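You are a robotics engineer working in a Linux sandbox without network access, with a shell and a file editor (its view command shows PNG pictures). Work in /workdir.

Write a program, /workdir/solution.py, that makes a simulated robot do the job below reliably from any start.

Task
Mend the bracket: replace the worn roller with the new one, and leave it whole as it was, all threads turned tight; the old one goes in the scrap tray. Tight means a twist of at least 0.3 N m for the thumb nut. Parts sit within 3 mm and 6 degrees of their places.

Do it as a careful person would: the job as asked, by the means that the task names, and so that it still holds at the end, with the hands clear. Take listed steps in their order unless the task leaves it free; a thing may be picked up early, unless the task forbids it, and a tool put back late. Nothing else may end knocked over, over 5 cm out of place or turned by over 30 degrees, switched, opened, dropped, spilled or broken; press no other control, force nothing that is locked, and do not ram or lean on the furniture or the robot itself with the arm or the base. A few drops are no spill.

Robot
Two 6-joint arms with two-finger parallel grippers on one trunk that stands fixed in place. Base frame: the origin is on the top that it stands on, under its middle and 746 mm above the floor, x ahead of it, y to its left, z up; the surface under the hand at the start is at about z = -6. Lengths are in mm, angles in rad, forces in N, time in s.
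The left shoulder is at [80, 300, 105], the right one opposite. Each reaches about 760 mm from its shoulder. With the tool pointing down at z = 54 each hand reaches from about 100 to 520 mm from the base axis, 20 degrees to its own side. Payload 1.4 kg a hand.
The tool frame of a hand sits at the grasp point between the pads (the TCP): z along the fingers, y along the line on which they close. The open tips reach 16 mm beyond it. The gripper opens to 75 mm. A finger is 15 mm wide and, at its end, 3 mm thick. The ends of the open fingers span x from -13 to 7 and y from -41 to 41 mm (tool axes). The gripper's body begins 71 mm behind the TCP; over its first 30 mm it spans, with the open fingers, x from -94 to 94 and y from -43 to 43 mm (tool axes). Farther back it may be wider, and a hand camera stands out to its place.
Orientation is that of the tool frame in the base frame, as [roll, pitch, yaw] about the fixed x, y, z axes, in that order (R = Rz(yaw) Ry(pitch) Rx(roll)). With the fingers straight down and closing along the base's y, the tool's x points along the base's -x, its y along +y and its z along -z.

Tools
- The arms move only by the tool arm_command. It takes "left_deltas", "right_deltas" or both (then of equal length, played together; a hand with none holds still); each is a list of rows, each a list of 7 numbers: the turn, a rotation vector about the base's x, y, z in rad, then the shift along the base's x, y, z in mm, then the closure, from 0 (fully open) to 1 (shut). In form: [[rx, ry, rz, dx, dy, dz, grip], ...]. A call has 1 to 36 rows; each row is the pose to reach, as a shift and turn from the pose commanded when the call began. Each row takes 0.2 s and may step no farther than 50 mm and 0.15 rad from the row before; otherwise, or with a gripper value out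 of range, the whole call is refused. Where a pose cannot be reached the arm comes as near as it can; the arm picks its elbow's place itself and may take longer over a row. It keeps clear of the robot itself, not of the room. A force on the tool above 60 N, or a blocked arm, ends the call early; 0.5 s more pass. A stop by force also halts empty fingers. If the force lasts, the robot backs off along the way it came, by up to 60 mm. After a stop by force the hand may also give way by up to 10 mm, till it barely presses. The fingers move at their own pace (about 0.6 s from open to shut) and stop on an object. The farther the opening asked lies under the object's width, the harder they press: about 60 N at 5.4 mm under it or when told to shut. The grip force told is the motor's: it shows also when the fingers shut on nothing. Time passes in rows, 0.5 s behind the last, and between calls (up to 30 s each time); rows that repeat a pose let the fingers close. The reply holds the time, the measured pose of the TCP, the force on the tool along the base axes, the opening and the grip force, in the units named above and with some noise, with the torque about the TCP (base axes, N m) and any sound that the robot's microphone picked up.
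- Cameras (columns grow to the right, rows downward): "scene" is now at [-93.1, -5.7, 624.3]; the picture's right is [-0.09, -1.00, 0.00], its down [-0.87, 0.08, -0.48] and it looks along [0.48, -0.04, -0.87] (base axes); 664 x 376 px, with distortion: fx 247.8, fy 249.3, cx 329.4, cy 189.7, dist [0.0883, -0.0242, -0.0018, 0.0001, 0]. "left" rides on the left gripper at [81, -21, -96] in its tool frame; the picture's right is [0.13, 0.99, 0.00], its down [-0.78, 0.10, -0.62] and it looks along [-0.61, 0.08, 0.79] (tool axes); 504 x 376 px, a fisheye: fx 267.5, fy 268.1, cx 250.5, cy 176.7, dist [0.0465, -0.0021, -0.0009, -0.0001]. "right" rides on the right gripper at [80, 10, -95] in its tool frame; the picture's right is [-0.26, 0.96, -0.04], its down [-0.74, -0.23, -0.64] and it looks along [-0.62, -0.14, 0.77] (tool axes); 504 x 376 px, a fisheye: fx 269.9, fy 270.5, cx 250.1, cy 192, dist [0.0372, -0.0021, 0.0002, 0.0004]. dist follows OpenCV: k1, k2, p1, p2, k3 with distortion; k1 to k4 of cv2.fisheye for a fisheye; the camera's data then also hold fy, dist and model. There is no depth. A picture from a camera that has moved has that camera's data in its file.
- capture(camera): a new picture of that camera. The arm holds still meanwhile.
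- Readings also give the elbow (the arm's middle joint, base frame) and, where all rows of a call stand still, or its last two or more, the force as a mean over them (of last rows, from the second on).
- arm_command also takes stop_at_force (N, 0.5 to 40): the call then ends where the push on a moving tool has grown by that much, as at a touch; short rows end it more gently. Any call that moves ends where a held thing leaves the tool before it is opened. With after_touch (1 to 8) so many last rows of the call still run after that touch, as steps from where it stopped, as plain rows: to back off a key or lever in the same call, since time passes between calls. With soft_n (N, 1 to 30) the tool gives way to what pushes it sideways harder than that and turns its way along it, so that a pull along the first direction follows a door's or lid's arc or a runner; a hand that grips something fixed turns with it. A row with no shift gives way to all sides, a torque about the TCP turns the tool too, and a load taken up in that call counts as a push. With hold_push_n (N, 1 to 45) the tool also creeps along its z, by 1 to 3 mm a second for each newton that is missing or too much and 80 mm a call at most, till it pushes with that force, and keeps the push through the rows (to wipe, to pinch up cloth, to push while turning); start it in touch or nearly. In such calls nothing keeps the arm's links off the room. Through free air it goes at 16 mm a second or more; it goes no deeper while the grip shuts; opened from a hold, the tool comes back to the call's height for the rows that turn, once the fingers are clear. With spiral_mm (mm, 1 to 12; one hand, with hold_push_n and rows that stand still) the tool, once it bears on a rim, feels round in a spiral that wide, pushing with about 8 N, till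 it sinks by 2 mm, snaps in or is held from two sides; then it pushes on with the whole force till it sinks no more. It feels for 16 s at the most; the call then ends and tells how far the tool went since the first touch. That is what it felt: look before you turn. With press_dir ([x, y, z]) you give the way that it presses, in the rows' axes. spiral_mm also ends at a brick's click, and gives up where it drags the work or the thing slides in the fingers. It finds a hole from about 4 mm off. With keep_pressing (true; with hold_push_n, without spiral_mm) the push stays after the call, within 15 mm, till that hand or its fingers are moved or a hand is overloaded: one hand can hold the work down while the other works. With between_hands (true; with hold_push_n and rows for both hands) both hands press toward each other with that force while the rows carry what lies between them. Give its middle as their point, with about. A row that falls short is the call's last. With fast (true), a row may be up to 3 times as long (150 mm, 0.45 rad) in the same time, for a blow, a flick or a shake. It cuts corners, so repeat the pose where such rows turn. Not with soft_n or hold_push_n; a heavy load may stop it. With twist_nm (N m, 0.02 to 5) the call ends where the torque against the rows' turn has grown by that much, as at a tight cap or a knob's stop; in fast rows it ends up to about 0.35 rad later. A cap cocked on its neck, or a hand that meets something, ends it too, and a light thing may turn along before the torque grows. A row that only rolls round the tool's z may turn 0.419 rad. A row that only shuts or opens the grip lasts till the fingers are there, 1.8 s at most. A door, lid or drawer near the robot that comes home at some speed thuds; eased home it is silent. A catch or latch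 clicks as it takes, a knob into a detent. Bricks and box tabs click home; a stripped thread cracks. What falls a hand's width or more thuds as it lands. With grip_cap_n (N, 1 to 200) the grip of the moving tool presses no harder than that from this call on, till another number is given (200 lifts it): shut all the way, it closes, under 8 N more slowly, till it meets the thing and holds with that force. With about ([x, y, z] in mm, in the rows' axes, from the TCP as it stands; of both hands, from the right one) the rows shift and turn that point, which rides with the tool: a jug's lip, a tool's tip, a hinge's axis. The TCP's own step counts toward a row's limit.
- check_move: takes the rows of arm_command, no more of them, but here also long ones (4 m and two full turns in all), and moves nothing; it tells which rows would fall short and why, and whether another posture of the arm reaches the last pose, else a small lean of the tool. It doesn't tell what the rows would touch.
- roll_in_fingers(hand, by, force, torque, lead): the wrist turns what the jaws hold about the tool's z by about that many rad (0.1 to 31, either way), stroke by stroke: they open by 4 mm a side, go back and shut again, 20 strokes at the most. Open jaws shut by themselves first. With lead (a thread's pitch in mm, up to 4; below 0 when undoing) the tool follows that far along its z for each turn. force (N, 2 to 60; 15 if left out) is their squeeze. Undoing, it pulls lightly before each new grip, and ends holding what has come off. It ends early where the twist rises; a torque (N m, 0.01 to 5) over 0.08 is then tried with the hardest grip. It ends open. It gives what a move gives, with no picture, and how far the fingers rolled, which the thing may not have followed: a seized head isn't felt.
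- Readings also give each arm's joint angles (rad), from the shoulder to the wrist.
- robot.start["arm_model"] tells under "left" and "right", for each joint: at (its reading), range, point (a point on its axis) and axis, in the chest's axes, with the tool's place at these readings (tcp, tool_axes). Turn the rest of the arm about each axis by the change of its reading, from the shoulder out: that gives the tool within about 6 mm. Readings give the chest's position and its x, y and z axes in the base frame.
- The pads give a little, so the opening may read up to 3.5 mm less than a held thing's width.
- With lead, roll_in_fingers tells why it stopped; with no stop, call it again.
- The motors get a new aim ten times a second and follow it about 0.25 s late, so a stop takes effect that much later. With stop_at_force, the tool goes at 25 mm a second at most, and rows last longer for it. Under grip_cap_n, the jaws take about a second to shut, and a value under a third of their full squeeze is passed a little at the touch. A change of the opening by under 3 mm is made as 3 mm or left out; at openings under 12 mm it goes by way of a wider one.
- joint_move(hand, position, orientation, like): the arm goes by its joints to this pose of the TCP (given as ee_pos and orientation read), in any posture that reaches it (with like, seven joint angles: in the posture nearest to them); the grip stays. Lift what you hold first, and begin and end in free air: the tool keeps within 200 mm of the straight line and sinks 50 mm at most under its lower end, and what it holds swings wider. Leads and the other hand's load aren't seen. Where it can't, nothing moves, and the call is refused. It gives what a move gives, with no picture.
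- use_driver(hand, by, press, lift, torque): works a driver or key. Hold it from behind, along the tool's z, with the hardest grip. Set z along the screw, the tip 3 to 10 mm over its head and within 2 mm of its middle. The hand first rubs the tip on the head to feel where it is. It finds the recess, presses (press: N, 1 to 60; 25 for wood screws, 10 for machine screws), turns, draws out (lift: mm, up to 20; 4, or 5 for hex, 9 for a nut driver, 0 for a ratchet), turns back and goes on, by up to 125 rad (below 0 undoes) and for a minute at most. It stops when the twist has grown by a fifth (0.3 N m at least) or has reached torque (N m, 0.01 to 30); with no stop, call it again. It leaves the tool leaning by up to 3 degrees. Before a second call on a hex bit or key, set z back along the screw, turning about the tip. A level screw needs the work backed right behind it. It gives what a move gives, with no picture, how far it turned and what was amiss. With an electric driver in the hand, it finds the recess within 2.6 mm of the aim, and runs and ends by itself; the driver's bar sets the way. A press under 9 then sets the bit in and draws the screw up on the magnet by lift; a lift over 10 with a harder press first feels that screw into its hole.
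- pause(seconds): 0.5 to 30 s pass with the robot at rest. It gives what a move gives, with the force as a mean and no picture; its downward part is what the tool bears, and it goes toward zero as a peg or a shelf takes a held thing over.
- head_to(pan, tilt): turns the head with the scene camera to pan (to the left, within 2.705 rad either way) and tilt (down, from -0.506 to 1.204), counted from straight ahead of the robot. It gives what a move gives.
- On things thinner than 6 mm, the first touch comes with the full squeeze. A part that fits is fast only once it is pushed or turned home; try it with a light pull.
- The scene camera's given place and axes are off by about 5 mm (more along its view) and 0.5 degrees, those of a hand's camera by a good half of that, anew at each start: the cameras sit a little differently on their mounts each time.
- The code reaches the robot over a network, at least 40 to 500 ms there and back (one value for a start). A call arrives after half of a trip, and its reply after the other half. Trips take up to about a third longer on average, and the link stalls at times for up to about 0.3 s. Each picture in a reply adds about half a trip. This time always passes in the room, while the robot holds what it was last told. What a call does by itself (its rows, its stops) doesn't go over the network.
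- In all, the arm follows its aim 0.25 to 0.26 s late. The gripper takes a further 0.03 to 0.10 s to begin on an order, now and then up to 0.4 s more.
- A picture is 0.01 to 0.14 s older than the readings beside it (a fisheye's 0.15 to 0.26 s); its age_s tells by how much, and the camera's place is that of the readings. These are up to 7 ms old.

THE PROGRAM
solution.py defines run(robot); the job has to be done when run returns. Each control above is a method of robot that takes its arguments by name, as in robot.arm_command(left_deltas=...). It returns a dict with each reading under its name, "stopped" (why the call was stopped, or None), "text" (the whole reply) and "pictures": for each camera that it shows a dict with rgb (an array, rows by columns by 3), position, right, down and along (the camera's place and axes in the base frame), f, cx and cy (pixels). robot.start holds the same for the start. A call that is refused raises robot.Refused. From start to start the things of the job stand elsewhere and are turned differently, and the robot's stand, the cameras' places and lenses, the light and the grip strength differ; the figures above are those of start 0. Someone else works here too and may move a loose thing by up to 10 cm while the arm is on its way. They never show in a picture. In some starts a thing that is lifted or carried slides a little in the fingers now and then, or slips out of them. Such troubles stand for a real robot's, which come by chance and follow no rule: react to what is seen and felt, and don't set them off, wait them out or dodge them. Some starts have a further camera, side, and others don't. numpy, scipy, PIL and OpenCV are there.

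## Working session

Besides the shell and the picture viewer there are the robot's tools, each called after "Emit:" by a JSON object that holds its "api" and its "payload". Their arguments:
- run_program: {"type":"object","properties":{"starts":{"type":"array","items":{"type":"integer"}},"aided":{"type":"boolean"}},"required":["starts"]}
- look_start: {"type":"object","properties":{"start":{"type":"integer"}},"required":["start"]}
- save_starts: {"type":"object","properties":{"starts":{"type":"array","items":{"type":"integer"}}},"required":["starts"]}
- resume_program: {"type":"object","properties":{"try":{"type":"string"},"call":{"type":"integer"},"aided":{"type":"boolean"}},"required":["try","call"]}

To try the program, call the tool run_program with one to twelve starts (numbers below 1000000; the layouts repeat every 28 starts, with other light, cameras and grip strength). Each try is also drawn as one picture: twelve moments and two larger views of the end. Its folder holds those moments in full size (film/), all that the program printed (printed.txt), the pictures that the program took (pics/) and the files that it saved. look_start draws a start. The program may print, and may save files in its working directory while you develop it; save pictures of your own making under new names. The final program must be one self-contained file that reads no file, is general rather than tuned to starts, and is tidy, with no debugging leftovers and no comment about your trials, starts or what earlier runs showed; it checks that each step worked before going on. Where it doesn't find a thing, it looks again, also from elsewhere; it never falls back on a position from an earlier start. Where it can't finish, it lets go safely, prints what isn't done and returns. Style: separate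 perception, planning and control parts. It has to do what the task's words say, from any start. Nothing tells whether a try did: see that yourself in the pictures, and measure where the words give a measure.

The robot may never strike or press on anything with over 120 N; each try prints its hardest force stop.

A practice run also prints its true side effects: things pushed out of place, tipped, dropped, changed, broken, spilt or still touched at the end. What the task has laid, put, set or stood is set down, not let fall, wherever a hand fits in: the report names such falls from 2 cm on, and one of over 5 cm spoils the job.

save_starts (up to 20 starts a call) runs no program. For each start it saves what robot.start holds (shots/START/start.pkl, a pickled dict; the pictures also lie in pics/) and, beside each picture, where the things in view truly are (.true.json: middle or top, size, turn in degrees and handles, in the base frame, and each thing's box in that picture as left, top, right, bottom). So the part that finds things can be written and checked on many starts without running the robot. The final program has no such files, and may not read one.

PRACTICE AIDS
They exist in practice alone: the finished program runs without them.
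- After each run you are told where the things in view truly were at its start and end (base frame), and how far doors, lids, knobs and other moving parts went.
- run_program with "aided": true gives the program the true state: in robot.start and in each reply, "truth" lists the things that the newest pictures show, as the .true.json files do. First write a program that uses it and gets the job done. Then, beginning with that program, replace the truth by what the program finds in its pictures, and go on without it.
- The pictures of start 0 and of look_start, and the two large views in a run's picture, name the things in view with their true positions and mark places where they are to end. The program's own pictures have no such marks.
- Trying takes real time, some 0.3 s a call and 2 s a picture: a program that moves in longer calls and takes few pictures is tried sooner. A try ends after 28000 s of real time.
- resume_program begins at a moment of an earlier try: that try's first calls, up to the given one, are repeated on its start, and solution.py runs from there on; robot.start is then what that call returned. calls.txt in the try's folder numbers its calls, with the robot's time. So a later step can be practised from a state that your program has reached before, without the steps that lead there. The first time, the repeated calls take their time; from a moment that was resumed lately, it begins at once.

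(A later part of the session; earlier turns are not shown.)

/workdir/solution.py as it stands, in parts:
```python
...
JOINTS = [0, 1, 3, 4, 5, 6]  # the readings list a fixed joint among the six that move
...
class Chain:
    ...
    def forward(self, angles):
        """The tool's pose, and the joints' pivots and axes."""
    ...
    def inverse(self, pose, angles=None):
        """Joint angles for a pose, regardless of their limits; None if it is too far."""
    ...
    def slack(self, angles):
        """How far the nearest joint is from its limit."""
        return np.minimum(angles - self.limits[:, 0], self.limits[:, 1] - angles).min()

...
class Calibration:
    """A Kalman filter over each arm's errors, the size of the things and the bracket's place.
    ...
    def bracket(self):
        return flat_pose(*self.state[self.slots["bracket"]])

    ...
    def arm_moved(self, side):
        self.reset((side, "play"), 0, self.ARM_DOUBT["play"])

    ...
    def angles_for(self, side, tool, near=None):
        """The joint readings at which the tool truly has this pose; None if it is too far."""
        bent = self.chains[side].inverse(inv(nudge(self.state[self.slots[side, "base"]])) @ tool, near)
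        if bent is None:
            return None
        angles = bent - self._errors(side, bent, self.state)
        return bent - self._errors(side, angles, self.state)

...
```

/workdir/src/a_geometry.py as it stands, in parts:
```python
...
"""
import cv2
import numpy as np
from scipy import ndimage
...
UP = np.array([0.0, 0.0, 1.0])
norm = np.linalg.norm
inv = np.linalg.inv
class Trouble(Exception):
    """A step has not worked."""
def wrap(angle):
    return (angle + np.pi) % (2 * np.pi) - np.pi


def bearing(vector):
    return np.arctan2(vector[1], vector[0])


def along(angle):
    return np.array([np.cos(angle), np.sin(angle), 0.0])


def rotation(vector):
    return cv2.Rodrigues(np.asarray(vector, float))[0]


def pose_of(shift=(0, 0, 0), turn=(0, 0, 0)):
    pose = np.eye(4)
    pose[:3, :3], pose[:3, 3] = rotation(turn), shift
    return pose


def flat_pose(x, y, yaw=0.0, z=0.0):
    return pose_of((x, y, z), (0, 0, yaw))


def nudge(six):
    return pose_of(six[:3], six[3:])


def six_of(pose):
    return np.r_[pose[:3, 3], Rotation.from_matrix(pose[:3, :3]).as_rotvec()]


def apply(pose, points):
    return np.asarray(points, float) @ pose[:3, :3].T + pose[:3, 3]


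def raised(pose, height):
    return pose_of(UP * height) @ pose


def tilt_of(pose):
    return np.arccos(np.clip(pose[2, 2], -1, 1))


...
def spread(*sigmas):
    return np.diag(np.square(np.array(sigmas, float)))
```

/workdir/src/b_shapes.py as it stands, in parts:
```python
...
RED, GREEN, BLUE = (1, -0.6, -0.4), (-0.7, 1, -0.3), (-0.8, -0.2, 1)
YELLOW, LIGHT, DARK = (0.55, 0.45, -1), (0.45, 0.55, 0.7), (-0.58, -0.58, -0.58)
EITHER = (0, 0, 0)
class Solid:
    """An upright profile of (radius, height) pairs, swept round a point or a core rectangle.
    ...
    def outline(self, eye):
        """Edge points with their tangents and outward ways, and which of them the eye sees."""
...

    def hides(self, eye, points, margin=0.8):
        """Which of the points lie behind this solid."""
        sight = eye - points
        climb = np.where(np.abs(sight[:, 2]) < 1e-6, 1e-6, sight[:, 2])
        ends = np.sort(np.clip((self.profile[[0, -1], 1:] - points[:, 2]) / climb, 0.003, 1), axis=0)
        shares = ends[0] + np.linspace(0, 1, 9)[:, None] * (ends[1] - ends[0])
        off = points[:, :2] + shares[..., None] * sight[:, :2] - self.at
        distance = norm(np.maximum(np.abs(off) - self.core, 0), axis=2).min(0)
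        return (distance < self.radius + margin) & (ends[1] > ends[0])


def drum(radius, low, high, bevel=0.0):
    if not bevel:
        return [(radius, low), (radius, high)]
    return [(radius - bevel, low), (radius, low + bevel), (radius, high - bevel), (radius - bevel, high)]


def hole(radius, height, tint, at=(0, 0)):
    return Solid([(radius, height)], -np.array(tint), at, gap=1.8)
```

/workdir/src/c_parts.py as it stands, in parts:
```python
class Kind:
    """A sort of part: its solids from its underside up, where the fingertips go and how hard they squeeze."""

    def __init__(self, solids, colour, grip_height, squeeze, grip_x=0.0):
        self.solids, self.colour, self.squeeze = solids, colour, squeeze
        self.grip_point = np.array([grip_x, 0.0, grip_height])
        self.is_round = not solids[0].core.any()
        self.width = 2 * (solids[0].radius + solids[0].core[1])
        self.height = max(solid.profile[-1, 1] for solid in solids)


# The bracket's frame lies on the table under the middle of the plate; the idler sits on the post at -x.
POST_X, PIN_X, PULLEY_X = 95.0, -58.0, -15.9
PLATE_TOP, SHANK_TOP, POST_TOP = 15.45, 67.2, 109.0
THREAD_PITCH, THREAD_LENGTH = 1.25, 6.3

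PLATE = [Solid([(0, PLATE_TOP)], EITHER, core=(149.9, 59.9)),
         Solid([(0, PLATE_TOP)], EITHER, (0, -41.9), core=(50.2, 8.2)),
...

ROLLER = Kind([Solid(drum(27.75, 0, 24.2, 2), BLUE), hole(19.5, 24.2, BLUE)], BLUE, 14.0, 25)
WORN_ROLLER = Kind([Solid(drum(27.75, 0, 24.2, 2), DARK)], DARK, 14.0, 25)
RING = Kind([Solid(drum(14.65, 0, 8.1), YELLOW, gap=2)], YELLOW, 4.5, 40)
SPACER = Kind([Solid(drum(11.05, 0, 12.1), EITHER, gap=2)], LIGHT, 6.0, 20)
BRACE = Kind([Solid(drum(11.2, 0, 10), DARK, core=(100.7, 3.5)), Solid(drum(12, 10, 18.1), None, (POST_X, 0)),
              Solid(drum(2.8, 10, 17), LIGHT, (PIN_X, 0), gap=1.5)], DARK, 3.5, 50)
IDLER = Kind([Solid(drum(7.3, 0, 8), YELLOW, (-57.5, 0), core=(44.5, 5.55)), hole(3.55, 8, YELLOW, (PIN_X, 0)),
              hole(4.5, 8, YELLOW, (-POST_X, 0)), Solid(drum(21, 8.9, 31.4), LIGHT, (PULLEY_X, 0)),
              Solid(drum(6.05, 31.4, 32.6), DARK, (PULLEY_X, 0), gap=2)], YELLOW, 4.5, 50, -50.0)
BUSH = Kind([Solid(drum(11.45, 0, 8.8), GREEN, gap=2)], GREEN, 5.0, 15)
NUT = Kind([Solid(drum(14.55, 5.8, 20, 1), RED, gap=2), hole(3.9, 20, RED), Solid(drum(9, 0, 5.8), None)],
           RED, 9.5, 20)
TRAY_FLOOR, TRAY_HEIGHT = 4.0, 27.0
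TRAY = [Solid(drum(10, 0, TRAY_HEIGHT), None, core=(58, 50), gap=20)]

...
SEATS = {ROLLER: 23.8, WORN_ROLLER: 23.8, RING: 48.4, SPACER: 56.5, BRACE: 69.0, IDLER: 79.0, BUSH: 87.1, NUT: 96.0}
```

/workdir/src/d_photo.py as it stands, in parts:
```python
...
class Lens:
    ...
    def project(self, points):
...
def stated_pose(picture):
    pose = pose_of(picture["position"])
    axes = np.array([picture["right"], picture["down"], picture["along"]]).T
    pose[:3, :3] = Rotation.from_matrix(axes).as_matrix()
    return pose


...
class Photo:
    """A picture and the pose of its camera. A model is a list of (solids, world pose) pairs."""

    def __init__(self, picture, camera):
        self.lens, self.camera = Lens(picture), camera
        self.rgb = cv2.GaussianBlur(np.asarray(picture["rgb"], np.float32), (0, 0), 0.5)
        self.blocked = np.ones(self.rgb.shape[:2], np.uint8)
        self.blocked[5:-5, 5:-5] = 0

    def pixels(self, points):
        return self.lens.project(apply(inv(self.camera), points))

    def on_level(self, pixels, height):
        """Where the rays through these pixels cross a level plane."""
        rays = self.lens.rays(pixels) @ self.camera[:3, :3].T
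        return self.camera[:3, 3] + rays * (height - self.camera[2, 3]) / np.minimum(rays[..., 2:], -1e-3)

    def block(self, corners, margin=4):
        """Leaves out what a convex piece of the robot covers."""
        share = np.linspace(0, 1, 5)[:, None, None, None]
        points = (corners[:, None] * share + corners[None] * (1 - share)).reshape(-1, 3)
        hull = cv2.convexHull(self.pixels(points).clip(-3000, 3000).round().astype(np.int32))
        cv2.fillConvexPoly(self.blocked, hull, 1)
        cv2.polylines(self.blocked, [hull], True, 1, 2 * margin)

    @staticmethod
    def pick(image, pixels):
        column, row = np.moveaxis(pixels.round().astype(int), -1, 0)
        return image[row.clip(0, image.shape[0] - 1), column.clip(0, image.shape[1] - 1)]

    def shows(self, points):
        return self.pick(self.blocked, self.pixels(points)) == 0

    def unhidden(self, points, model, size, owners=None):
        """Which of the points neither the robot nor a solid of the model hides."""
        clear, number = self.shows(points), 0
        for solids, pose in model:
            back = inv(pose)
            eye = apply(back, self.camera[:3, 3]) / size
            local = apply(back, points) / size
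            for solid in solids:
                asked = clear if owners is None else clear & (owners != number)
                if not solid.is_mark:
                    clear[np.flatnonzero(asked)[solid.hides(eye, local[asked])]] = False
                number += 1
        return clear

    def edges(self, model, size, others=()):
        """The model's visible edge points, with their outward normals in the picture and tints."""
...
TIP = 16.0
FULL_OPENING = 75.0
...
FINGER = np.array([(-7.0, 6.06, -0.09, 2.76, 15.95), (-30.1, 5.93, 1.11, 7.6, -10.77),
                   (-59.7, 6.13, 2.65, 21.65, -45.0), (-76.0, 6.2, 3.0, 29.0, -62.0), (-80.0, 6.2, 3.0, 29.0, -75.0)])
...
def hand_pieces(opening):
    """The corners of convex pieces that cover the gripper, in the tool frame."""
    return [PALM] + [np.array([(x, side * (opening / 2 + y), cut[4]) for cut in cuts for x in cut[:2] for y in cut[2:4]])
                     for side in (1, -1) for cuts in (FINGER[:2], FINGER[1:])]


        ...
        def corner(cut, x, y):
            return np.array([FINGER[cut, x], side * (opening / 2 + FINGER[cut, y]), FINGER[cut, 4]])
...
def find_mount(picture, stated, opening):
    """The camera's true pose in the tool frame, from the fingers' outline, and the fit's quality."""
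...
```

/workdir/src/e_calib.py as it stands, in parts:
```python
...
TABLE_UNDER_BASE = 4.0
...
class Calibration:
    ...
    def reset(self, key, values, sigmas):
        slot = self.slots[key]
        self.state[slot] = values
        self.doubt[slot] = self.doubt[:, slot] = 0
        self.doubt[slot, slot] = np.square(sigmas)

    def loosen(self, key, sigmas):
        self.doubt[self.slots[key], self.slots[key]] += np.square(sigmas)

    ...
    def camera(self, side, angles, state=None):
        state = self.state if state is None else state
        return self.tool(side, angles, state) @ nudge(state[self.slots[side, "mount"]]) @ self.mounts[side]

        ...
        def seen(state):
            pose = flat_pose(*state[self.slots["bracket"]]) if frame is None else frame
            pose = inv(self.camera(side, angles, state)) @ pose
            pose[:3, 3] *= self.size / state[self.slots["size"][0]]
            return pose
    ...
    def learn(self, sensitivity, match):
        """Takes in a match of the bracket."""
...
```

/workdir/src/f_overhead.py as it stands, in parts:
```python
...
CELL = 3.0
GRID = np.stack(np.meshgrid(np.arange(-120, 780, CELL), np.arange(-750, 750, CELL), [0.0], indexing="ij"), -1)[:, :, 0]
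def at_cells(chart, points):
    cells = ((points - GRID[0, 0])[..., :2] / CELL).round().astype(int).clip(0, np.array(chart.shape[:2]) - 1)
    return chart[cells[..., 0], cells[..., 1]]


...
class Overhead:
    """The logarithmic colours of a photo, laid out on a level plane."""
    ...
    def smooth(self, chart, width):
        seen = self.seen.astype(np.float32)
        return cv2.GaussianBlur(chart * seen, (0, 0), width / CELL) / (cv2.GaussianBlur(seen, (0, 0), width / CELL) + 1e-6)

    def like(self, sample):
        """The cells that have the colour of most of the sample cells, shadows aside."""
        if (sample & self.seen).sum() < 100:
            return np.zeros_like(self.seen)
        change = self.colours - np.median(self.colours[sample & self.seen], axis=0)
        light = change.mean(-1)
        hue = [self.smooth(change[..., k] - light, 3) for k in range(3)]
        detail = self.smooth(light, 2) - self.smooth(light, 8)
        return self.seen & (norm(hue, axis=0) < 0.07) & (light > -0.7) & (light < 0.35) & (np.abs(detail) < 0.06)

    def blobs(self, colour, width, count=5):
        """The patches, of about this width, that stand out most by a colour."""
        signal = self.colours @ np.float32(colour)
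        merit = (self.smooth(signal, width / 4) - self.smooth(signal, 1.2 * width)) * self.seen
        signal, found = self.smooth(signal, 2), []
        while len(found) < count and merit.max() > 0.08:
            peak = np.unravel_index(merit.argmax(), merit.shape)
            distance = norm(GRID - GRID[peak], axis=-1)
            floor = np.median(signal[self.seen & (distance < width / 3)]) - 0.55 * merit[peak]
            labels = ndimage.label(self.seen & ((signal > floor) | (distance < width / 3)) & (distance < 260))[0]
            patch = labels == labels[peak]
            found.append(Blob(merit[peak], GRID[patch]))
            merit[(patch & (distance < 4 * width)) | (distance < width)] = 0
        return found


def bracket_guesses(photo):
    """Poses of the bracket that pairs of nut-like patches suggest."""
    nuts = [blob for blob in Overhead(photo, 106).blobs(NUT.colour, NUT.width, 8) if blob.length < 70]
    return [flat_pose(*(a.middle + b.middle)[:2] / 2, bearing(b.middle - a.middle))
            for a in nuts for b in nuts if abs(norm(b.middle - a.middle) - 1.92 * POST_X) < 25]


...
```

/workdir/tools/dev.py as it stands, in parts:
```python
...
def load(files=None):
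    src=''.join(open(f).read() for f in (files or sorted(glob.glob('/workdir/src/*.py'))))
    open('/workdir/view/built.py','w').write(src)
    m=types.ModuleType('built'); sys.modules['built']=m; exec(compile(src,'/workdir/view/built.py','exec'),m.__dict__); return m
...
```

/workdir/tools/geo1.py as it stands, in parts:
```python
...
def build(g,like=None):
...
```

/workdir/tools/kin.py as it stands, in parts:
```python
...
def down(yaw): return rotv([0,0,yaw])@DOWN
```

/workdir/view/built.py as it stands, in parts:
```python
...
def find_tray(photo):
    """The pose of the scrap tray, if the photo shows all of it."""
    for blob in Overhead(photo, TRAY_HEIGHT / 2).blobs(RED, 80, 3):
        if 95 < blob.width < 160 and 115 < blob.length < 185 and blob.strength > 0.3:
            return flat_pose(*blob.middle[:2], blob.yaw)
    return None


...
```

```bash
cd /workdir && python - <<'E'
s=open('src/b_shapes.py').read()
s=s.replace('''

def drum(''','''
    def distance(self, points):
        aside = norm(np.maximum(np.abs(points[..., :2] - self.at) - self.core, 0), axis=-1) - self.radius
        above = np.maximum(points[..., 2] - self.profile[-1, 1], self.profile[0, 1] - points[..., 2])
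        return np.hypot(np.maximum(aside, 0), np.maximum(above, 0))

    def untinted(self):
        twin = copy.copy(self)
        twin.tint = None if self.tint is None else EITHER
        return twin


def gap_to(model, size, points):
    """How far each point is from the nearest solid of a model, a list of (solids, world pose) pairs."""
    gap = np.full(points.shape[:-1], 1000.0)
    for solids, pose in model:
        local = apply(inv(pose), points) / size
        for solid in solids:
            if not solid.is_mark:
                gap = np.minimum(gap, solid.distance(local) * size)
    return gap


def drum(''',1)
open('src/b_shapes.py','w').write(s)
s=open('src/a_geometry.py').read()
s=s.replace("import cv2\n","import copy\nimport itertools\n\nimport cv2\n")
s=s.replace('''def tilt_of(''','''def turned(pose, turn, pivot):
    return pose_of(pivot, turn) @ pose_of(-pivot) @ pose


def turn_between(start, end):
    return Rotation.from_matrix(end[:3, :3] @ start[:3, :3].T).as_rotvec()


def yaw_of(pose):
    return bearing(pose[:3, 0])


def tilt_of(''')
open('src/a_geometry.py','w').write(s)
s=open('src/c_parts.py').read()
s=s.replace("4.5, 50, -50.0)","4.5, 50, -70.0)")
s=s.replace('''for solid in solids)
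''','''for solid in solids)
        rims = [solid.outline(1000 * UP)[0] for solid in solids]
        self.footprint = np.vstack(rims)[::4] * [1, 1, 0]
''',1)
open('src/c_parts.py','w').write(s)
s=open('src/d_photo.py').read()
s=s.replace(" A model is a list of (solids, world pose) pairs.","")
open('src/d_photo.py','w').write(s)
s=open('src/f_overhead.py').read()
a=s.index("    def like("); b=s.index("    def blobs(")
s=s[:a]+'''    def plain(self, sample):
        """The cells that form one even surface with most of the sample cells, soft shadows aside."""
        sample = sample & self.seen
        if sample.sum() < 100:
            return np.zeros_like(self.seen)
        change = self.colours - np.median(self.colours[sample], axis=0)
        change = np.array([self.smooth(change[..., k], 2.5) for k in range(3)])
        light = change.mean(0)
        slope = norm(np.gradient(change, CELL, axis=(1, 2)), axis=0).max(0)
        even = self.seen & (norm(change - light, axis=0) < 0.16) & (np.abs(light) < 0.8) & (slope < 0.011)
        labels = ndimage.label(ndimage.binary_opening(even, iterations=2))[0]
        return (labels > 0) & (np.bincount(labels[sample], minlength=labels.max() + 1) > 0.06 * sample.sum())[labels]

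'''+s[b:]
open('src/f_overhead.py','w').write(s)
E
cat > src/g_scene.py <<'E'
# ======================================================================================
# Perception: where the things are
# ======================================================================================

class Part:
    """One part. It is fitted on the bracket, held by an arm, lying at a pose, or none of these: lost."""

    def __init__(self, name, kind, post=0.0, fitted=True):
        self.name, self.kind, self.post, self.fitted = name, kind, post, fitted
        self.pose = self.holder = self.grip = self.grip_doubt = None
        self.decoys = []


class Scene:
    """What is known of the bracket, its parts, the tray and the table, and the looking that updates it."""

    def __init__(self, robot, calibration, arms):
        self.robot, self.calibration, self.arms = robot, calibration, arms
        self.parts = {(kind, post): Part(name, kind, post) for post in (-POST_X, POST_X) for name, kind in (
            ("retaining ring", RING), ("spacer", SPACER), ("bush", BUSH), ("thumb nut", NUT))}
        self.parts[BRACE, 0] = Part("axle brace", BRACE)
        self.parts[IDLER, 0] = Part("idler arm", IDLER)
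        self.tray = None
        self.bare = np.zeros(GRID.shape[:2], bool)
        self.fixed_cameras = [name for name in robot.start["pictures"] if name not in calibration.chains]
        for arm in arms:
            mount, quality = find_mount(robot.start["pictures"][arm.side], arm.stated_mount, arm.opening)
            calibration.mounts[arm.side] = mount if quality > 0.5 else arm.stated_mount

    @property
    def size(self):
        return self.calibration.size

    def on_bracket(self, x, z, y=0.0):
        return self.calibration.bracket @ pose_of(np.array([x, y, z]) * self.size)

    def seat(self, part):
        return self.on_bracket(part.post, SEATS[part.kind])

    def pose(self, part):
        if part.fitted:
            return self.seat(part)
        return part.holder.tool @ part.grip if part.holder else part.pose

    def bracket_model(self, but=None):
        fitted = [part for part in self.parts.values() if part.fitted and part is not but]
        return [(PLATE, self.calibration.bracket)] + [(part.kind.solids, self.seat(part)) for part in fitted]

    def loose_model(self, but=None, held=True):
        parts = [part for part in self.parts.values() if part is not but and not part.fitted
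                 and (held if part.holder else part.pose is not None)]
        return [(part.kind.solids, self.pose(part)) for part in parts] + [(TRAY, self.tray)] * (self.tray is not None)

    def over_plate(self, point):
        return (np.abs(apply(inv(self.calibration.bracket), point)[:2]) < PLATE[0].core * self.size).all()

    def photo(self, arm, picture=None):
        picture = picture or arm.picture()
        photo = Photo(picture, self.calibration.camera(arm.side, arm.angles))
        for corners in hand_pieces(arm.opening):
            photo.block(apply(arm.tool, corners), 3)
        for other in self.arms:
            if other is not arm:
                photo.block_balls(*other.balls())
        return photo

    def fixed_photos(self, pictures=None):
        for name in self.fixed_cameras:
            picture = (pictures or self.robot.capture(camera=name)["pictures"])[name]
            photo = Photo(picture, raised(stated_pose(picture), TABLE_UNDER_BASE))
            for arm in self.arms:
                photo.block_balls(*arm.balls())
            yield photo

    def find_bracket(self, photo):
        """Looks for the whole bracket anywhere in a photo."""
        best, found = 0.62, None
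        for guess in bracket_guesses(photo):
            self.calibration.place_bracket(guess)
            match = photo.match(self.bracket_model(), self.size, spread(5, 5, 15, 0.01, 0.01, 0.03), good=0.7)
            if match.quality > best and match.count > 150:
                pose = guess @ nudge(match.offset)
                best, found = match.quality, flat_pose(*photo.on_level(photo.pixels(pose[:3, 3]), 0)[:2], yaw_of(pose))
        if found is not None:
            self.calibration.place_bracket(found)
        return found is not None

    def look_at_bracket(self, arm, shifts=(1, 10, 50)):
        """Corrects the calibration by a picture of the bracket, which may have shifted. None if it isn't seen."""
        calibration, picture = self.calibration, arm.picture()
        photo = self.photo(arm, picture)
        sensitivity = calibration.sensitivity(arm.side, arm.angles)
        for shift in shifts:
            doubt = sensitivity @ calibration.doubt @ sensitivity.T + spread(shift, shift, 0, 0, 0, shift / 200)
            match = photo.match(self.bracket_model(), self.size, doubt, self.loose_model(), good=0.75)
            if match.count > 60 and match.quality > 0.6:
                calibration.loosen("bracket", [shift, shift, shift / 200])
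                calibration.learn(sensitivity, match)
                return self.photo(arm, picture)
        return None

    def name_rollers(self, photos):
        """Tells the worn roller from the sound one, whose tyre is blue, and adds them and the new one."""
        blueness = {}
        for post in (-POST_X, POST_X):
            middle, samples = self.on_bracket(post, SEATS[ROLLER] + ROLLER.height / 2)[:3, 3], []
            for photo in photos:
                ways = [along(bearing(photo.camera[:3, 3] - middle) + a) for a in np.linspace(-0.9, 0.9, 15)]
                points = middle + np.array(ways) * self.size * ROLLER.width / 2
                points = points[photo.unhidden(points, self.bracket_model(), self.size)]
                samples += list(np.log(photo.pick(photo.rgb, photo.pixels(points)) + 12) @ BLUE)
            blueness[post] = np.median(samples) if samples else np.nan
        if not abs(blueness[POST_X] - blueness[-POST_X]) > 0.3:
            raise Trouble("the worn roller can't be told from the sound one")
        post = min(blueness, key=blueness.get)
        self.parts[ROLLER, -post] = Part("sound roller", ROLLER, -post)
        self.parts[ROLLER, post] = Part("new roller", ROLLER, post, fitted=False)
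        self.parts[WORN_ROLLER, post] = Part("worn roller", WORN_ROLLER, post)
        return post

    def chart_table(self, photo):
        """Adds the bare table top that a photo shows to the chart, and returns that share."""
        beside = (np.abs(apply(inv(self.calibration.bracket), GRID)[..., :2]) - PLATE[0].core).max(-1)
        bare = Overhead(photo, 0).plain((self.bare | (beside < 80)) & (beside > 10))
        self.bare |= bare & (beside > 0)
        return bare

    def spot(self, part, photo):
        """Looks for a loose part in a photo, first where it lay last, and notes its pose."""
        kind, others = part.kind, self.bracket_model() + self.loose_model(but=part)

        def fit(guess, sideways, height, turn):
            doubt = spread(sideways, sideways, height, 0.002, 0.002, 1e-4 if kind.is_round else turn)
            match = photo.match([(kind.solids, guess)], self.size, doubt, others, good=0.85)
            pose = guess @ nudge(match.offset)
            return match.quality * (match.count > 0.9 * kind.width), flat_pose(*pose[:2, 3], yaw_of(pose), pose[2, 3])

        fits = [(0, None)] if part.pose is None else [fit(part.pose, 4, 0.5, 0.03)]
        if fits[0][0] < 0.72:
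            for blob in Overhead(photo, kind.height / 2).blobs(kind.colour, kind.width):
                pixel = photo.pixels(blob.middle + UP * kind.height / 2)
                level = PLATE_TOP * self.size * self.over_plate(photo.on_level(pixel, PLATE_TOP + kind.height / 2))
                middle = photo.on_level(pixel, level + kind.height / 2)
                if photo.unhidden(middle[None], others, self.size)[0] and \
                        all(norm(middle - decoy) > 25 for decoy in part.decoys):
                    for yaw in blob.yaw + np.array([0] if kind.is_round else [0, np.pi]):
                        guess = flat_pose(*middle[:2], yaw, level) @ flat_pose(*-kind.solids[0].at * self.size)
                        fits.append(fit(guess, 5 if kind.is_round else 12, 1, 0.08))
        quality, pose = max(fits, key=lambda pair: pair[0])
        if quality > 0.65:
            part.pose = pose
        return quality > 0.65

    def gauge(self, part, photo):
        """Measures how a held part sits in the fingers. Tells whether it was seen there."""
        model = [([solid.untinted() for solid in part.kind.solids], self.pose(part))]
        loose = spread(3, 0.5, 3, 0.01, 0.04, 1e-4 if part.kind.is_round else 0.015)
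        match = photo.match(model, self.size, loose, good=0.85)
        if match.quality < 0.55:
            return False
        scatter = part.grip_doubt + inv(match.information + inv(loose))
        has_slid = match.offset @ np.linalg.solve(scatter, match.offset) > 12
        part.grip_doubt = inv(match.information + inv(loose if has_slid else part.grip_doubt))
        part.grip = part.grip @ nudge(part.grip_doubt @ match.pull)
        return True

    def height_over_seat(self, part, photo, guess=0.0):
        """How far a part that is on its post stands above its seat; None if it isn't seen there."""
        model = [(part.kind.solids, raised(self.seat(part), guess))]
        others = self.bracket_model(but=part)
        match = photo.match(model, self.size, spread(0.4, 0.4, 4, 0.005, 0.005, 0.005), others)
        return guess + match.offset[2] if match.quality > 0.55 else None


E
python - <<'E'
s=open('/workdir/src/d_photo.py').read()
s=s.replace('''    @staticmethod
    def pick(''','''    def block_balls(self, centres, radii):
        local = apply(inv(self.camera), centres)
        depths = norm(local, axis=1) if self.lens.fisheye else local[:, 2]
        for point, radius, depth in zip(local, radii, depths):
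            if point[2] > 0.3 * norm(point):
                centre = tuple(int(c) for c in self.lens.project(point))
                cv2.circle(self.blocked, centre, int(self.lens.focal[0] * radius / depth) + 1, 1, -1)

    @staticmethod
    def pick(''')
open('/workdir/src/d_photo.py','w').write(s)
s=open('/workdir/src/e_calib.py').read()
s=s.replace('''    def loosen(''','''    def place_bracket(self, pose):
        self.reset("bracket", [*pose[:2, 3], yaw_of(pose)], [8, 8, 0.04])

    def loosen(''')
open('/workdir/src/e_calib.py','w').write(s)
E
cat > src/h_plan.py <<'E'
# ======================================================================================
# Planning
# ======================================================================================

POINTING_DOWN = np.diag([-1.0, 1.0, -1.0, 1.0])
TO_TIPS = pose_of((0, 0, TIP))
HOVER = POST_TOP + 6  # the height of a part's underside when it is lined up with its post
CARRY = 130.0  # the height at which anything passes over the bracket
SMALL_LEANS = (0.0, 0.08, 0.16, 0.24, 0.32, -0.12)
ALL_LEANS = SMALL_LEANS + (0.45, -0.3, 0.6, 0.7, 0.8)


def hand_pose(tips, heading, lean=0.0):
    """The tool's pose with its fingertips at a point, facing a heading, the fingers tipped ahead by lean."""
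    return flat_pose(tips[0], tips[1], heading, tips[2]) @ pose_of(turn=(0, -lean, 0)) @ POINTING_DOWN @ inv(TO_TIPS)


def tips_of(tool):
    return tool[:3, 3] + TIP * tool[:3, 2]


def heading_of(tool):
    return bearing(np.cross(tool[:3, 1], UP))


def hand_balls(opening, mount):
    """Centres and radii of balls that fill the fingers, the gripper's body and its camera, in the tool frame."""
    balls = [(*mount[:3, 3] - 8 * mount[:3, 2], 24), (40, 0, -110, 22), (-44, 0, -135, 36), (-44, 0, -180, 40)]
    balls += [(x, y, -92, 21) for x in (-73, -44, -13) for y in (-40, -14, 14, 40)]
    for z in (14, 7, -2, -12, -25, -40, -58):
        rear, front, inner, outer = (np.interp(-z, -FINGER[:, 4], column) for column in FINGER.T[:4])
        radius = max(2, (outer - inner) / 2)
        balls += [(x, side * (opening / 2 + outer - radius), z, radius)
                  for x in np.linspace(rear + radius, front - radius, 4) for side in (1, -1)]
    return np.array(balls)[:, :3], np.array(balls)[:, 3]


class Planner:
    """Chooses grasps, places to lay parts aside and a way to hold the plate down.

    A grasp is the tool's pose in the part's frame.
    """

    def __init__(self, scene):
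        self.scene = scene

    def worker_and_helper(self):
        posts = [self.scene.on_bracket(x, 0)[:3, 3] for x in (-POST_X, POST_X)]
        return sorted(self.scene.arms, key=lambda arm: max(norm(post - arm.foot) for post in posts))

    def bracket_views(self, arm):
        """Hand poses that show the bracket from several sides and with the wrist at several angles."""
        facing = bearing(self.scene.on_bracket(0, 0)[:3, 3] - arm.foot)
        for x, height, roll in ((0, 145, 0), (70, 150, -0.8), (60, 138, 0.7), (-70, 150, 1.1), (-80, 138, -0.6)):
            way = self.scene.on_bracket(x, 0)[:3, 3] - arm.foot
            beyond = max(0, norm(way) - 420)
            tips = arm.foot + way * np.clip(norm(way), 200, 420) / norm(way) + UP * height
            yield hand_pose(tips, facing + roll / (1 + beyond / 80), min(0.45, beyond / 300))

    @staticmethod
    def table_views(arm, radius=215):
        return [hand_pose(arm.foot + along(swing) * radius + UP * 190, swing, -0.1) for swing in (1.2, 0.4, -0.4, -1.2)]

    @staticmethod
    def rest(arm):
        return hand_pose(arm.foot + [225, 0, 170], 0)

    def charts(self):
        """For each cell, its distance from all that isn't bare table, and from things that may be tall."""
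        scene = self.scene
        known = gap_to(scene.bracket_model()[:1] + scene.loose_model(held=False), scene.size, GRID) < 25
        unknown = ndimage.binary_opening(~(scene.bare | known), iterations=7)
        distance = ndimage.distance_transform_edt
        return distance(ndimage.binary_closing(scene.bare), CELL), distance(~unknown, CELL) - distance(unknown, CELL)

    def clearance(self, arm, tool, opening, but=None):
        """How far the hand stays from the table and the things on it."""
        centres, radii = hand_balls(opening, self.scene.calibration.mounts[arm.side])
        centres = apply(tool, centres)
        model = self.scene.bracket_model(but) + self.scene.loose_model(but, held=False)
        gaps = np.minimum(gap_to(model, self.scene.size, centres), np.where(radii > 10, centres[:, 2], 1000))
        return (gaps - radii).min()

    def grasp_of(self, kind, turn, lean):
        return hand_pose(kind.grip_point * self.scene.size + UP, turn, lean)

    @staticmethod
    def rolls(limit=1.8):
        return sorted(np.linspace(-limit, limit, 13), key=abs)

    def turns(self, arm, kind, pose):
        """The headings, in a part's frame, from which it can be gripped."""
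        if kind.is_round:
            return bearing(pose[:3, 3] - arm.foot) - yaw_of(pose) + np.array(self.rolls())
        return [np.pi, 0.0]

    def setting(self, arm, kind, grasp, pose, limit=1.8):
        """The pose, turned if the part is round, in which the arm best holds it there; and its misfit."""
        options = [pose]
        if kind.is_round:
            yaw = bearing(pose[:3, 3] - arm.foot) - heading_of(grasp)
            options = [flat_pose(*pose[:2, 3], yaw + roll, pose[2, 3]) for roll in self.rolls(limit)]
        best = (pose, np.inf)
        for option in options:
            best = min(best, (option, arm.misfit(option @ grasp)), key=lambda pair: pair[1])
            if best[1] == 0:
                break
        return best

    def post_grasp(self, arm, part):
        """A grasp with which a part can be drawn straight up off its post."""
        seat, hover = self.scene.seat(part), self.scene.on_bracket(part.post, HOVER)
        grasps = [self.grasp_of(part.kind, turn, lean) for lean in SMALL_LEANS
                  for turn in self.turns(arm, part.kind, seat)[:7]]
        return min(grasps, key=lambda grasp: arm.misfit(hover @ grasp) + arm.misfit(seat @ grasp))

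    def table_grasp(self, arm, part, leans, onward=None):
        """A free grasp on a loose part that also lets the arm hold it level at the onward pose, or None."""
        kind, opening = part.kind, min(FULL_OPENING, part.kind.width + 14)
        room = self.charts()[1]
        options = []
        for lean in leans:
            for rank, turn in enumerate(self.turns(arm, kind, part.pose)):
                grasp = self.grasp_of(kind, turn, lean)
                if rank == 0 or not kind.is_round:
                    misfit = 0 if onward is None else self.setting(arm, kind, grasp, onward, 1.0)[1]
                tool = part.pose @ grasp
                crowding = max(0, 30 - at_cells(room, apply(tool, (-94, 0, -90))))
                clearance = self.clearance(arm, tool, opening, part)
                if misfit < 0.15 and clearance > 1:
                    options.append((20 * misfit + abs(lean) + rank / 40 + crowding / 100 + 1 / min(clearance, 12), grasp))
        for _, grasp in sorted(options, key=lambda pair: pair[0]):
            if arm.misfit(part.pose @ grasp) == 0 and arm.may_go(raised(part.pose @ grasp, 40), part.pose @ grasp):
                return grasp
        return None

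    def strokes(self, arm, nut):
        """The lean with which to turn a nut, and how far the hand can roll to either side."""
        hover = self.scene.on_bracket(nut.post, HOVER)
        facing = bearing(hover[:3, 3] - arm.foot) - yaw_of(hover)

        def cost(option):
            lean, sweep = option
            misfit = max(arm.misfit(hover @ self.grasp_of(NUT, facing + share * sweep, lean)) for share in (-1, 0, 0.5, 1))
            return 20 * misfit + 1.5 * abs(lean) + 1 / sweep
        return min(itertools.product(SMALL_LEANS, (1.6, 1.3, 1.0, 0.7)), key=cost)

    def parking(self, arm, part, taker, shunned=None):
        """A free place on the table for a held part, from where the taker can pick it up again."""
        scene, kind, grasp = self.scene, part.kind, inv(part.grip)
        bare, room = self.charts()
        model = scene.bracket_model()[:1] + scene.loose_model(held=False)
        free = np.minimum(bare + 8, gap_to(model, scene.size, GRID))
        spots = GRID[::4, ::4][free[::4, ::4] > 22 + kind.width / 2]
        for hand in (arm, taker):
            way = spots - hand.foot
            spots = spots[(np.abs(norm(way, axis=1) - 315) < 125) & (way[:, 0] > 0)]
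        costs = norm(spots - scene.on_bracket(part.post, 0)[:3, 3], axis=1) / 2
        costs += sum(2 * np.maximum(0, norm(spots - hand.foot, axis=1) - 300) for hand in (arm, taker))
        costs += 3 * np.maximum(0, 60 - at_cells(room, spots))
        if shunned is not None:
            costs -= norm(spots - shunned.foot, axis=1).clip(0, 650)
        for spot in spots[np.argsort(costs)]:
            for roll in self.rolls(1.5)[:5 if kind.is_round else None]:
                yaw = bearing(spot - arm.foot) + roll - heading_of(grasp)
                pose = flat_pose(*spot[:2], yaw) @ flat_pose(-kind.grip_point[0] * scene.size, 0)
                tool = pose @ grasp
                if at_cells(free, apply(pose, kind.footprint * scene.size)).min() > 22 and \
                        at_cells(room, apply(tool, (-94, 0, -90))) > 10 and \
                        self.clearance(arm, tool, kind.width + 14, part) > 14 and \
                        arm.misfit(tool) == 0 and arm.may_go(raised(tool, 40), tool):
                    return pose
        raise Trouble(f"there is no free place for the {part.name}")

    def holds(self, worker, helper, part):
        """Pairs of a grasp on a fitted part and a pose in which the helper presses on the plate, best first."""
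        scene, seat = self.scene, self.scene.seat(part)
        hover, room = scene.on_bracket(part.post, HOVER), self.charts()[1]
        obstacles = [(POSTS, scene.calibration.bracket)] + scene.bracket_model()[1:] + scene.loose_model()
        grasps, presses, pairs = [], [], []
        for turn in self.turns(worker, part.kind, seat):
            options = [self.grasp_of(part.kind, turn, lean) for lean in SMALL_LEANS[:5]]
            grasp = min(options, key=lambda option: worker.misfit(hover @ option))
            sweep = [worker.balls(raised(seat, rise) @ grasp, part.kind.width + 14) for rise in (0, 35, 70)]
            grasps.append((grasp, 300 * worker.misfit(hover @ grasp), *map(np.concatenate, zip(*sweep))))
        for x, y, roll, lean in itertools.product((138, 50, 20), (-35, 0, 35), (-0.5, 0, 0.5), (0.45, 0.6, 0.75)):
            tips = scene.on_bracket(x * np.sign(part.post), PLATE_TOP + 6 * np.sin(lean), y)[:3, 3]
            tool = hand_pose(tips, bearing(tips - helper.foot) + roll, lean)
            if helper.misfit(tool) == 0:
                centres, radii = helper.balls(tool, PRESS_OPENING)
                clearance = (gap_to(obstacles, scene.size, centres) - radii).min()
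                crowding = (radii - at_cells(room, centres))[norm(centres - tips, axis=1) < 250].max()
                cost = (138 - x) / 12 + abs(y) / 15 + 8 * abs(roll) + 15 * lean + max(0, crowding) / 3
                if clearance > 5:
                    presses.append((tool, cost + 2 * max(0, 14 - clearance), centres, radii))
        for (grasp, cost, centres, radii), (tool, more, others, widths) in itertools.product(grasps, presses):
            gap = (norm(centres[:, None] - others, axis=2) - radii[:, None] - widths).min()
            if gap > 8:
                pairs.append((cost + more + max(0, 45 - gap), grasp, tool))
        return [pair[1:] for pair in sorted(pairs, key=lambda pair: pair[0])]


E
python - <<'E'
s=open('/workdir/src/c_parts.py').read()
a=s.index("PLATE = ["); b=s.index("ROLLER = ")
s=s[:a]+'''POSTS = [Solid(drum(*section), None, (x, 0)) for x in (-POST_X, POST_X)
         for section in ((11, PLATE_TOP, 24), (6, 24, SHANK_TOP), (4, SHANK_TOP, POST_TOP))]
PLATE = [Solid([(0, PLATE_TOP)], EITHER, core=(149.9, 59.9)),
         Solid([(0, PLATE_TOP)], EITHER, (0, -41.9), core=(50.2, 8.2)),
         Solid(drum(1, 0, PLATE_TOP - 0.5), None, core=(149, 59), gap=50),
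         *(hole(3.4, PLATE_TOP, LIGHT, (x, y)) for x in (-138.4, 138.4) for y in (-42, 42)), *POSTS]

'''+s[b:]
open('/workdir/src/c_parts.py','w').write(s)
s=open('/workdir/src/h_plan.py').read()
s=s.replace("SMALL_LEANS = (","PRESS_OPENING = 14.0\nSMALL_LEANS = (",1)
open('/workdir/src/h_plan.py','w').write(s)
E
```

```text
(no output)
```

```bash
cd /workdir && python - <<'E'
s=open('src/g_scene.py').read()
a=s.index("class Part:"); b=s.index("class Scene:")
s=s[:a]+'''class Part:
    """One part. It is held by an arm, on its post at some rise over its seat, lying at a pose, or lost."""

    def __init__(self, name, kind, post=0.0, rise=0.0):
        self.name, self.kind, self.post, self.rise = name, kind, post, rise
        self.pose = self.holder = self.grip = self.grip_doubt = None
        self.decoys = []

    @property
    def seated(self):
        return self.rise == 0 and not self.holder


'''+s[b:]
a=s.index("    def pose(self, part)"); b=s.index("    def over_plate")
s=s[:a]+'''    def pose(self, part):
        if part.holder:
            return part.holder.tool @ part.grip
        return part.pose if part.rise is None else raised(self.seat(part), part.rise)

    def bracket_model(self, but=None):
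        parts = [part for part in self.parts.values() if part.seated and part is not but]
        return [(PLATE, self.calibration.bracket)] + [(part.kind.solids, self.seat(part)) for part in parts]

    def loose_model(self, but=None, held=True):
        parts = [part for part in self.parts.values() if part is not but and not part.seated
                 and (held if part.holder else self.pose(part) is not None)]
        return [(part.kind.solids, self.pose(part)) for part in parts] + [(TRAY, self.tray)] * (self.tray is not None)

'''+s[b:]
s=s.replace("post, fitted=False)","post, rise=None)")
open('src/g_scene.py','w').write(s)
E
cat > src/m_arm.py <<'E'
# ======================================================================================
# Control: one arm
# ======================================================================================

class Arm:
    """Moves one hand to true poses and keeps track of what its motors were last told."""

    ROW_SHIFT, ROW_TURN, ROWS = 40.0, 0.14, 36
    JOINT_MARGIN = 0.025
    STIFFNESS = np.array([80.0, 80.0, 80.0, 10.0, 10.0, 5.0])  # N m / rad

    def __init__(self, robot, side, calibration):
        self.robot, self.side, self.calibration = robot, side, calibration
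        self.chain = calibration.chains[side]
        self.foot = self.chain.foot
        self.stated_mount = inv(self.chain.rest_tool) @ stated_pose(robot.start["pictures"][side])
        self._read(robot.start)
        self.aim, self.asked_opening = self.angles, self.opening
        self.goal, self.trim = self.tool, np.zeros(6)
        self.load = None

    def _read(self, reply):
        def reading(name):
            return reply[f"{self.side}_{name}"]
        pose = pose_of(reading("ee_pos"), Rotation.from_euler("xyz", reading("orientation")).as_rotvec())
        coarse = np.array(reading("joint angles"))[JOINTS]
        fine = self.chain.inverse(pose, coarse)
        self.angles = coarse if fine is None else fine
        self.opening, self.text = reading("opening"), reply["text"]
        self.force, self.torque = np.array(reading("ft_force")), np.array(reading("torque"))

    @property
    def tool(self):
        return self.calibration.tool(self.side, self.angles)

    def picture(self):
        picture = self.robot.capture(camera=self.side)["pictures"][self.side]
        self.angles = self.chain.inverse(stated_pose(picture) @ inv(self.stated_mount), self.angles)
        return picture

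    def reach(self, tool):
        """Joint readings for a true tool pose, leant outward about the fingertips as far as the wrist needs."""
        axis = np.cross(along(bearing(tips_of(tool) - self.foot)), UP)
        lean, angles = 0.0, None
        while lean < 1.3:
            angles = self.calibration.angles_for(self.side, turned(tool, axis * lean, tips_of(tool)), angles)
            excess = 0.3 if angles is None else angles[3] - self.chain.limits[3, 1] + self.JOINT_MARGIN
            if excess < 0.003:
                return angles
            lean += excess / 3
        raise Trouble("a pose is out of the arm's reach")

    def misfit(self, tool):
        """By how much a pose would take a joint too near to its limit."""
        angles = self.calibration.angles_for(self.side, tool)
        return 9.0 if angles is None else max(0.0, 2 * self.JOINT_MARGIN - self.chain.slack(angles))

    def may_go(self, *tools):
        """Whether the robot takes these poses to be clear of itself."""
        rows = self._rows([self.reach(tool) for tool in tools])
        return "every row is in reach" in self.robot.check_move(**rows)["text"]

    def balls(self, tool=None, opening=None):
        """Centres and radii of balls that cover the hand and the arm, as they are or with the tool at a pose."""
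        angles = self.angles if tool is None else self.reach(tool)
        centres, radii = hand_balls(opening or self.opening, self.calibration.mounts[self.side])
        pivots = self.chain.forward(angles)[1]
        links = np.vstack([np.linspace(a, b, 9) for a, b in zip(pivots[:3], pivots[1:])])
        return (np.vstack([apply(self.calibration.tool(self.side, angles), centres), links]),
                np.r_[radii, np.full(len(links), 42.0)])

    def _rows(self, steps):
        origin = self.chain.forward(self.aim)[0]
        closure = float(np.clip(1 - self.asked_opening / FULL_OPENING, 0, 1))
        poses = [self.chain.forward(angles)[0] for angles in steps]
        return {f"{self.side}_deltas": [np.r_[turn_between(origin, pose), (pose - origin)[:3, 3], closure].tolist()
                                        for pose in poses]}

    def play(self, stops, **options):
        """Goes through a list of joint readings, a row or more for each. Tells whether a twist ended it."""
        steps, pace = [self.aim], 2.2 if options.get("fast") else 1
        for angles in stops:
            for count in itertools.count(1):
                between = np.linspace(steps[-1], angles, count + 1)
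                poses = [self.chain.forward(a)[0] for a in between]
                moves = np.array([six_of(inv(a) @ b) for a, b in zip(poses, poses[1:])]).reshape(-1, 2, 3)
                if (norm(moves, axis=2) / pace <= [self.ROW_SHIFT, self.ROW_TURN]).all():
                    break
            steps += list(between[1:])
        for first in range(1, len(steps), self.ROWS):
            batch = steps[first:first + self.ROWS]
            reply = self.robot.arm_command(**self._rows(batch), **options)
            self._read(reply)
            self.calibration.arm_moved(self.side)
            cut = reply["stopped"] or "out of reach" * ("out of reach" in self.text)
            self.aim = self.angles if cut else batch[-1]
            if cut:
                self.goal = self.tool
            if self.load and ("left the tool" in cut or self.opening < self.load.kind.width * self.calibration.size - 7):
                raise Trouble(f"the {self.unload().name} slipped out of the fingers")
            if cut:
                if "twist" in cut or "torque" in cut:
                    return True
                raise Trouble(f"the {self.side} arm was cut short: {cut}")
        return False

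    def follow(self, tools, opening=None, **options):
        self.asked_opening = self.asked_opening if opening is None else opening
        stops = [self.reach(pose_of(self.trim[:3]) @ turned(tool, self.trim[3:], tips_of(tool))) for tool in tools]
        self.goal = tools[-1]
        return self.play(stops, **options)

    @staticmethod
    def line(start, end, step):
        shift, turn = tips_of(end) - tips_of(start), turn_between(start, end)
        count = int(max(norm(shift) / step, norm(turn) / 0.12)) + 1
        return [pose_of(shift * share) @ turned(start, turn * share, tips_of(start))
                for share in np.linspace(0, 1, count + 1)[1:]]

    def arc(self, start, end):
        """A way round the arm's foot, drawn in for a wide swing, that keeps the wrist's roll in its range."""
        def polar(tool):
            tips = tips_of(tool) - self.foot
            swing, heading = bearing(tips), heading_of(tool)
            slant = rotation(-UP * swing) @ turn_between(hand_pose(tips, heading), tool)
            return np.r_[norm(tips[:2]), swing, tips[2], wrap(heading - swing), slant]
        corners = [polar(start), polar(end)]
        if abs(corners[1][1] - corners[0][1]) > 0.45:
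            corners[1:1] = [np.r_[min(corner[0], 290), corner[1:]] for corner in corners]
        tools = []
        for first, last in zip(corners, corners[1:]):
            change = last - first
            count = np.ceil(max(norm(change[:3] * [1, max(first[0], last[0]), 1]) / 28,
                                norm([change[1] + change[3], *change[4:]]) / 0.125))
            for radius, swing, height, roll, *slant in np.linspace(first, last, int(count) + 1)[1:]:
                tips = self.foot + along(swing) * radius + UP * height
                tools.append(turned(hand_pose(tips, swing + roll), rotation(UP * swing) @ slant, tips))
        return tools

    def move(self, tool, step=10.0, opening=None):
        """Goes straight to a pose, by about step mm a row."""
        self.follow(self.line(self.goal, tool, step), opening)

    def overhead(self, tool):
        """The pose straight above this one at which the hand and its load pass over the bracket."""
        lowest = tips_of(tool)[2] if not self.load else min(tips_of(tool)[2], (tool @ self.load.grip)[2, 3])
        return raised(tool, max(0.0, CARRY - lowest))

    def travel(self, tool, opening=None):
        """Goes up, across and down to a pose."""
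        up, over = self.overhead(self.goal), self.overhead(tool)
        if opening is not None and (up - self.goal)[2, 3] > 30:
            self.move(up, 20)
        self.trim *= [0, 0, 1, 0, 0, 0]
        self.follow(self.line(self.goal, up, 20) + self.arc(up, over) + self.line(over, tool, 18) + [tool], opening)

    def settle(self, tolerance, lever=0.0):
        """Trims the command till the hand rests at its goal. A lever makes its attitude count as well."""
        goal = self.calibration.tool(self.side, self.reach(self.goal))
        for _ in range(5):
            miss = np.r_[tips_of(goal) - tips_of(self.tool), turn_between(self.tool, goal) * (lever > 0)]
            if norm(miss * [1, 1, 0.6, lever / 3, lever / 3, lever]) < tolerance:
                break
            limit = np.array([8, 8, 20, 0.04, 0.04, 0.04])
            self.trim = np.clip(self.trim + 0.8 * miss, -limit, limit)
            self.follow([self.goal])

    def lead_for(self, force, torque=(0, 0, 0)):
        """How far the motors' aim must lead the soft joints for the fingertips to exert a force and a torque."""
        tool, pivots, axes = self.chain.forward(self.angles)
        return (axes * (np.cross(tips_of(tool) - pivots, force) / 1000 + torque)).sum(1) / self.STIFFNESS

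    def shut(self, squeeze):
        self.asked_opening = 0.0
        self.play([self.aim], grip_cap_n=squeeze)

    def open(self, opening):
        self.asked_opening = opening
        self.play([self.aim])

    def unload(self):
        part, self.load = self.load, None
        part.holder = None
        return part


E
cat > src/n_job.py <<'E'
# ======================================================================================
# Control: handling the parts
# ======================================================================================

class Handler:
    """Finds, picks up, lays down, takes off and fits single parts."""

    def __init__(self, robot):
        calibration = Calibration(robot.start)
        self.arms = [Arm(robot, side, calibration) for side in ("right", "left")]
        self.worker, self.helper = self.arms
        self.scene = Scene(robot, calibration, self.arms)
        self.planner = Planner(self.scene)

    def make_way(self, arm):
        """Takes the other arm back to its rest."""
        other = self.helper if arm is self.worker else self.worker
        if norm(other.goal - self.planner.rest(other)) > 1:
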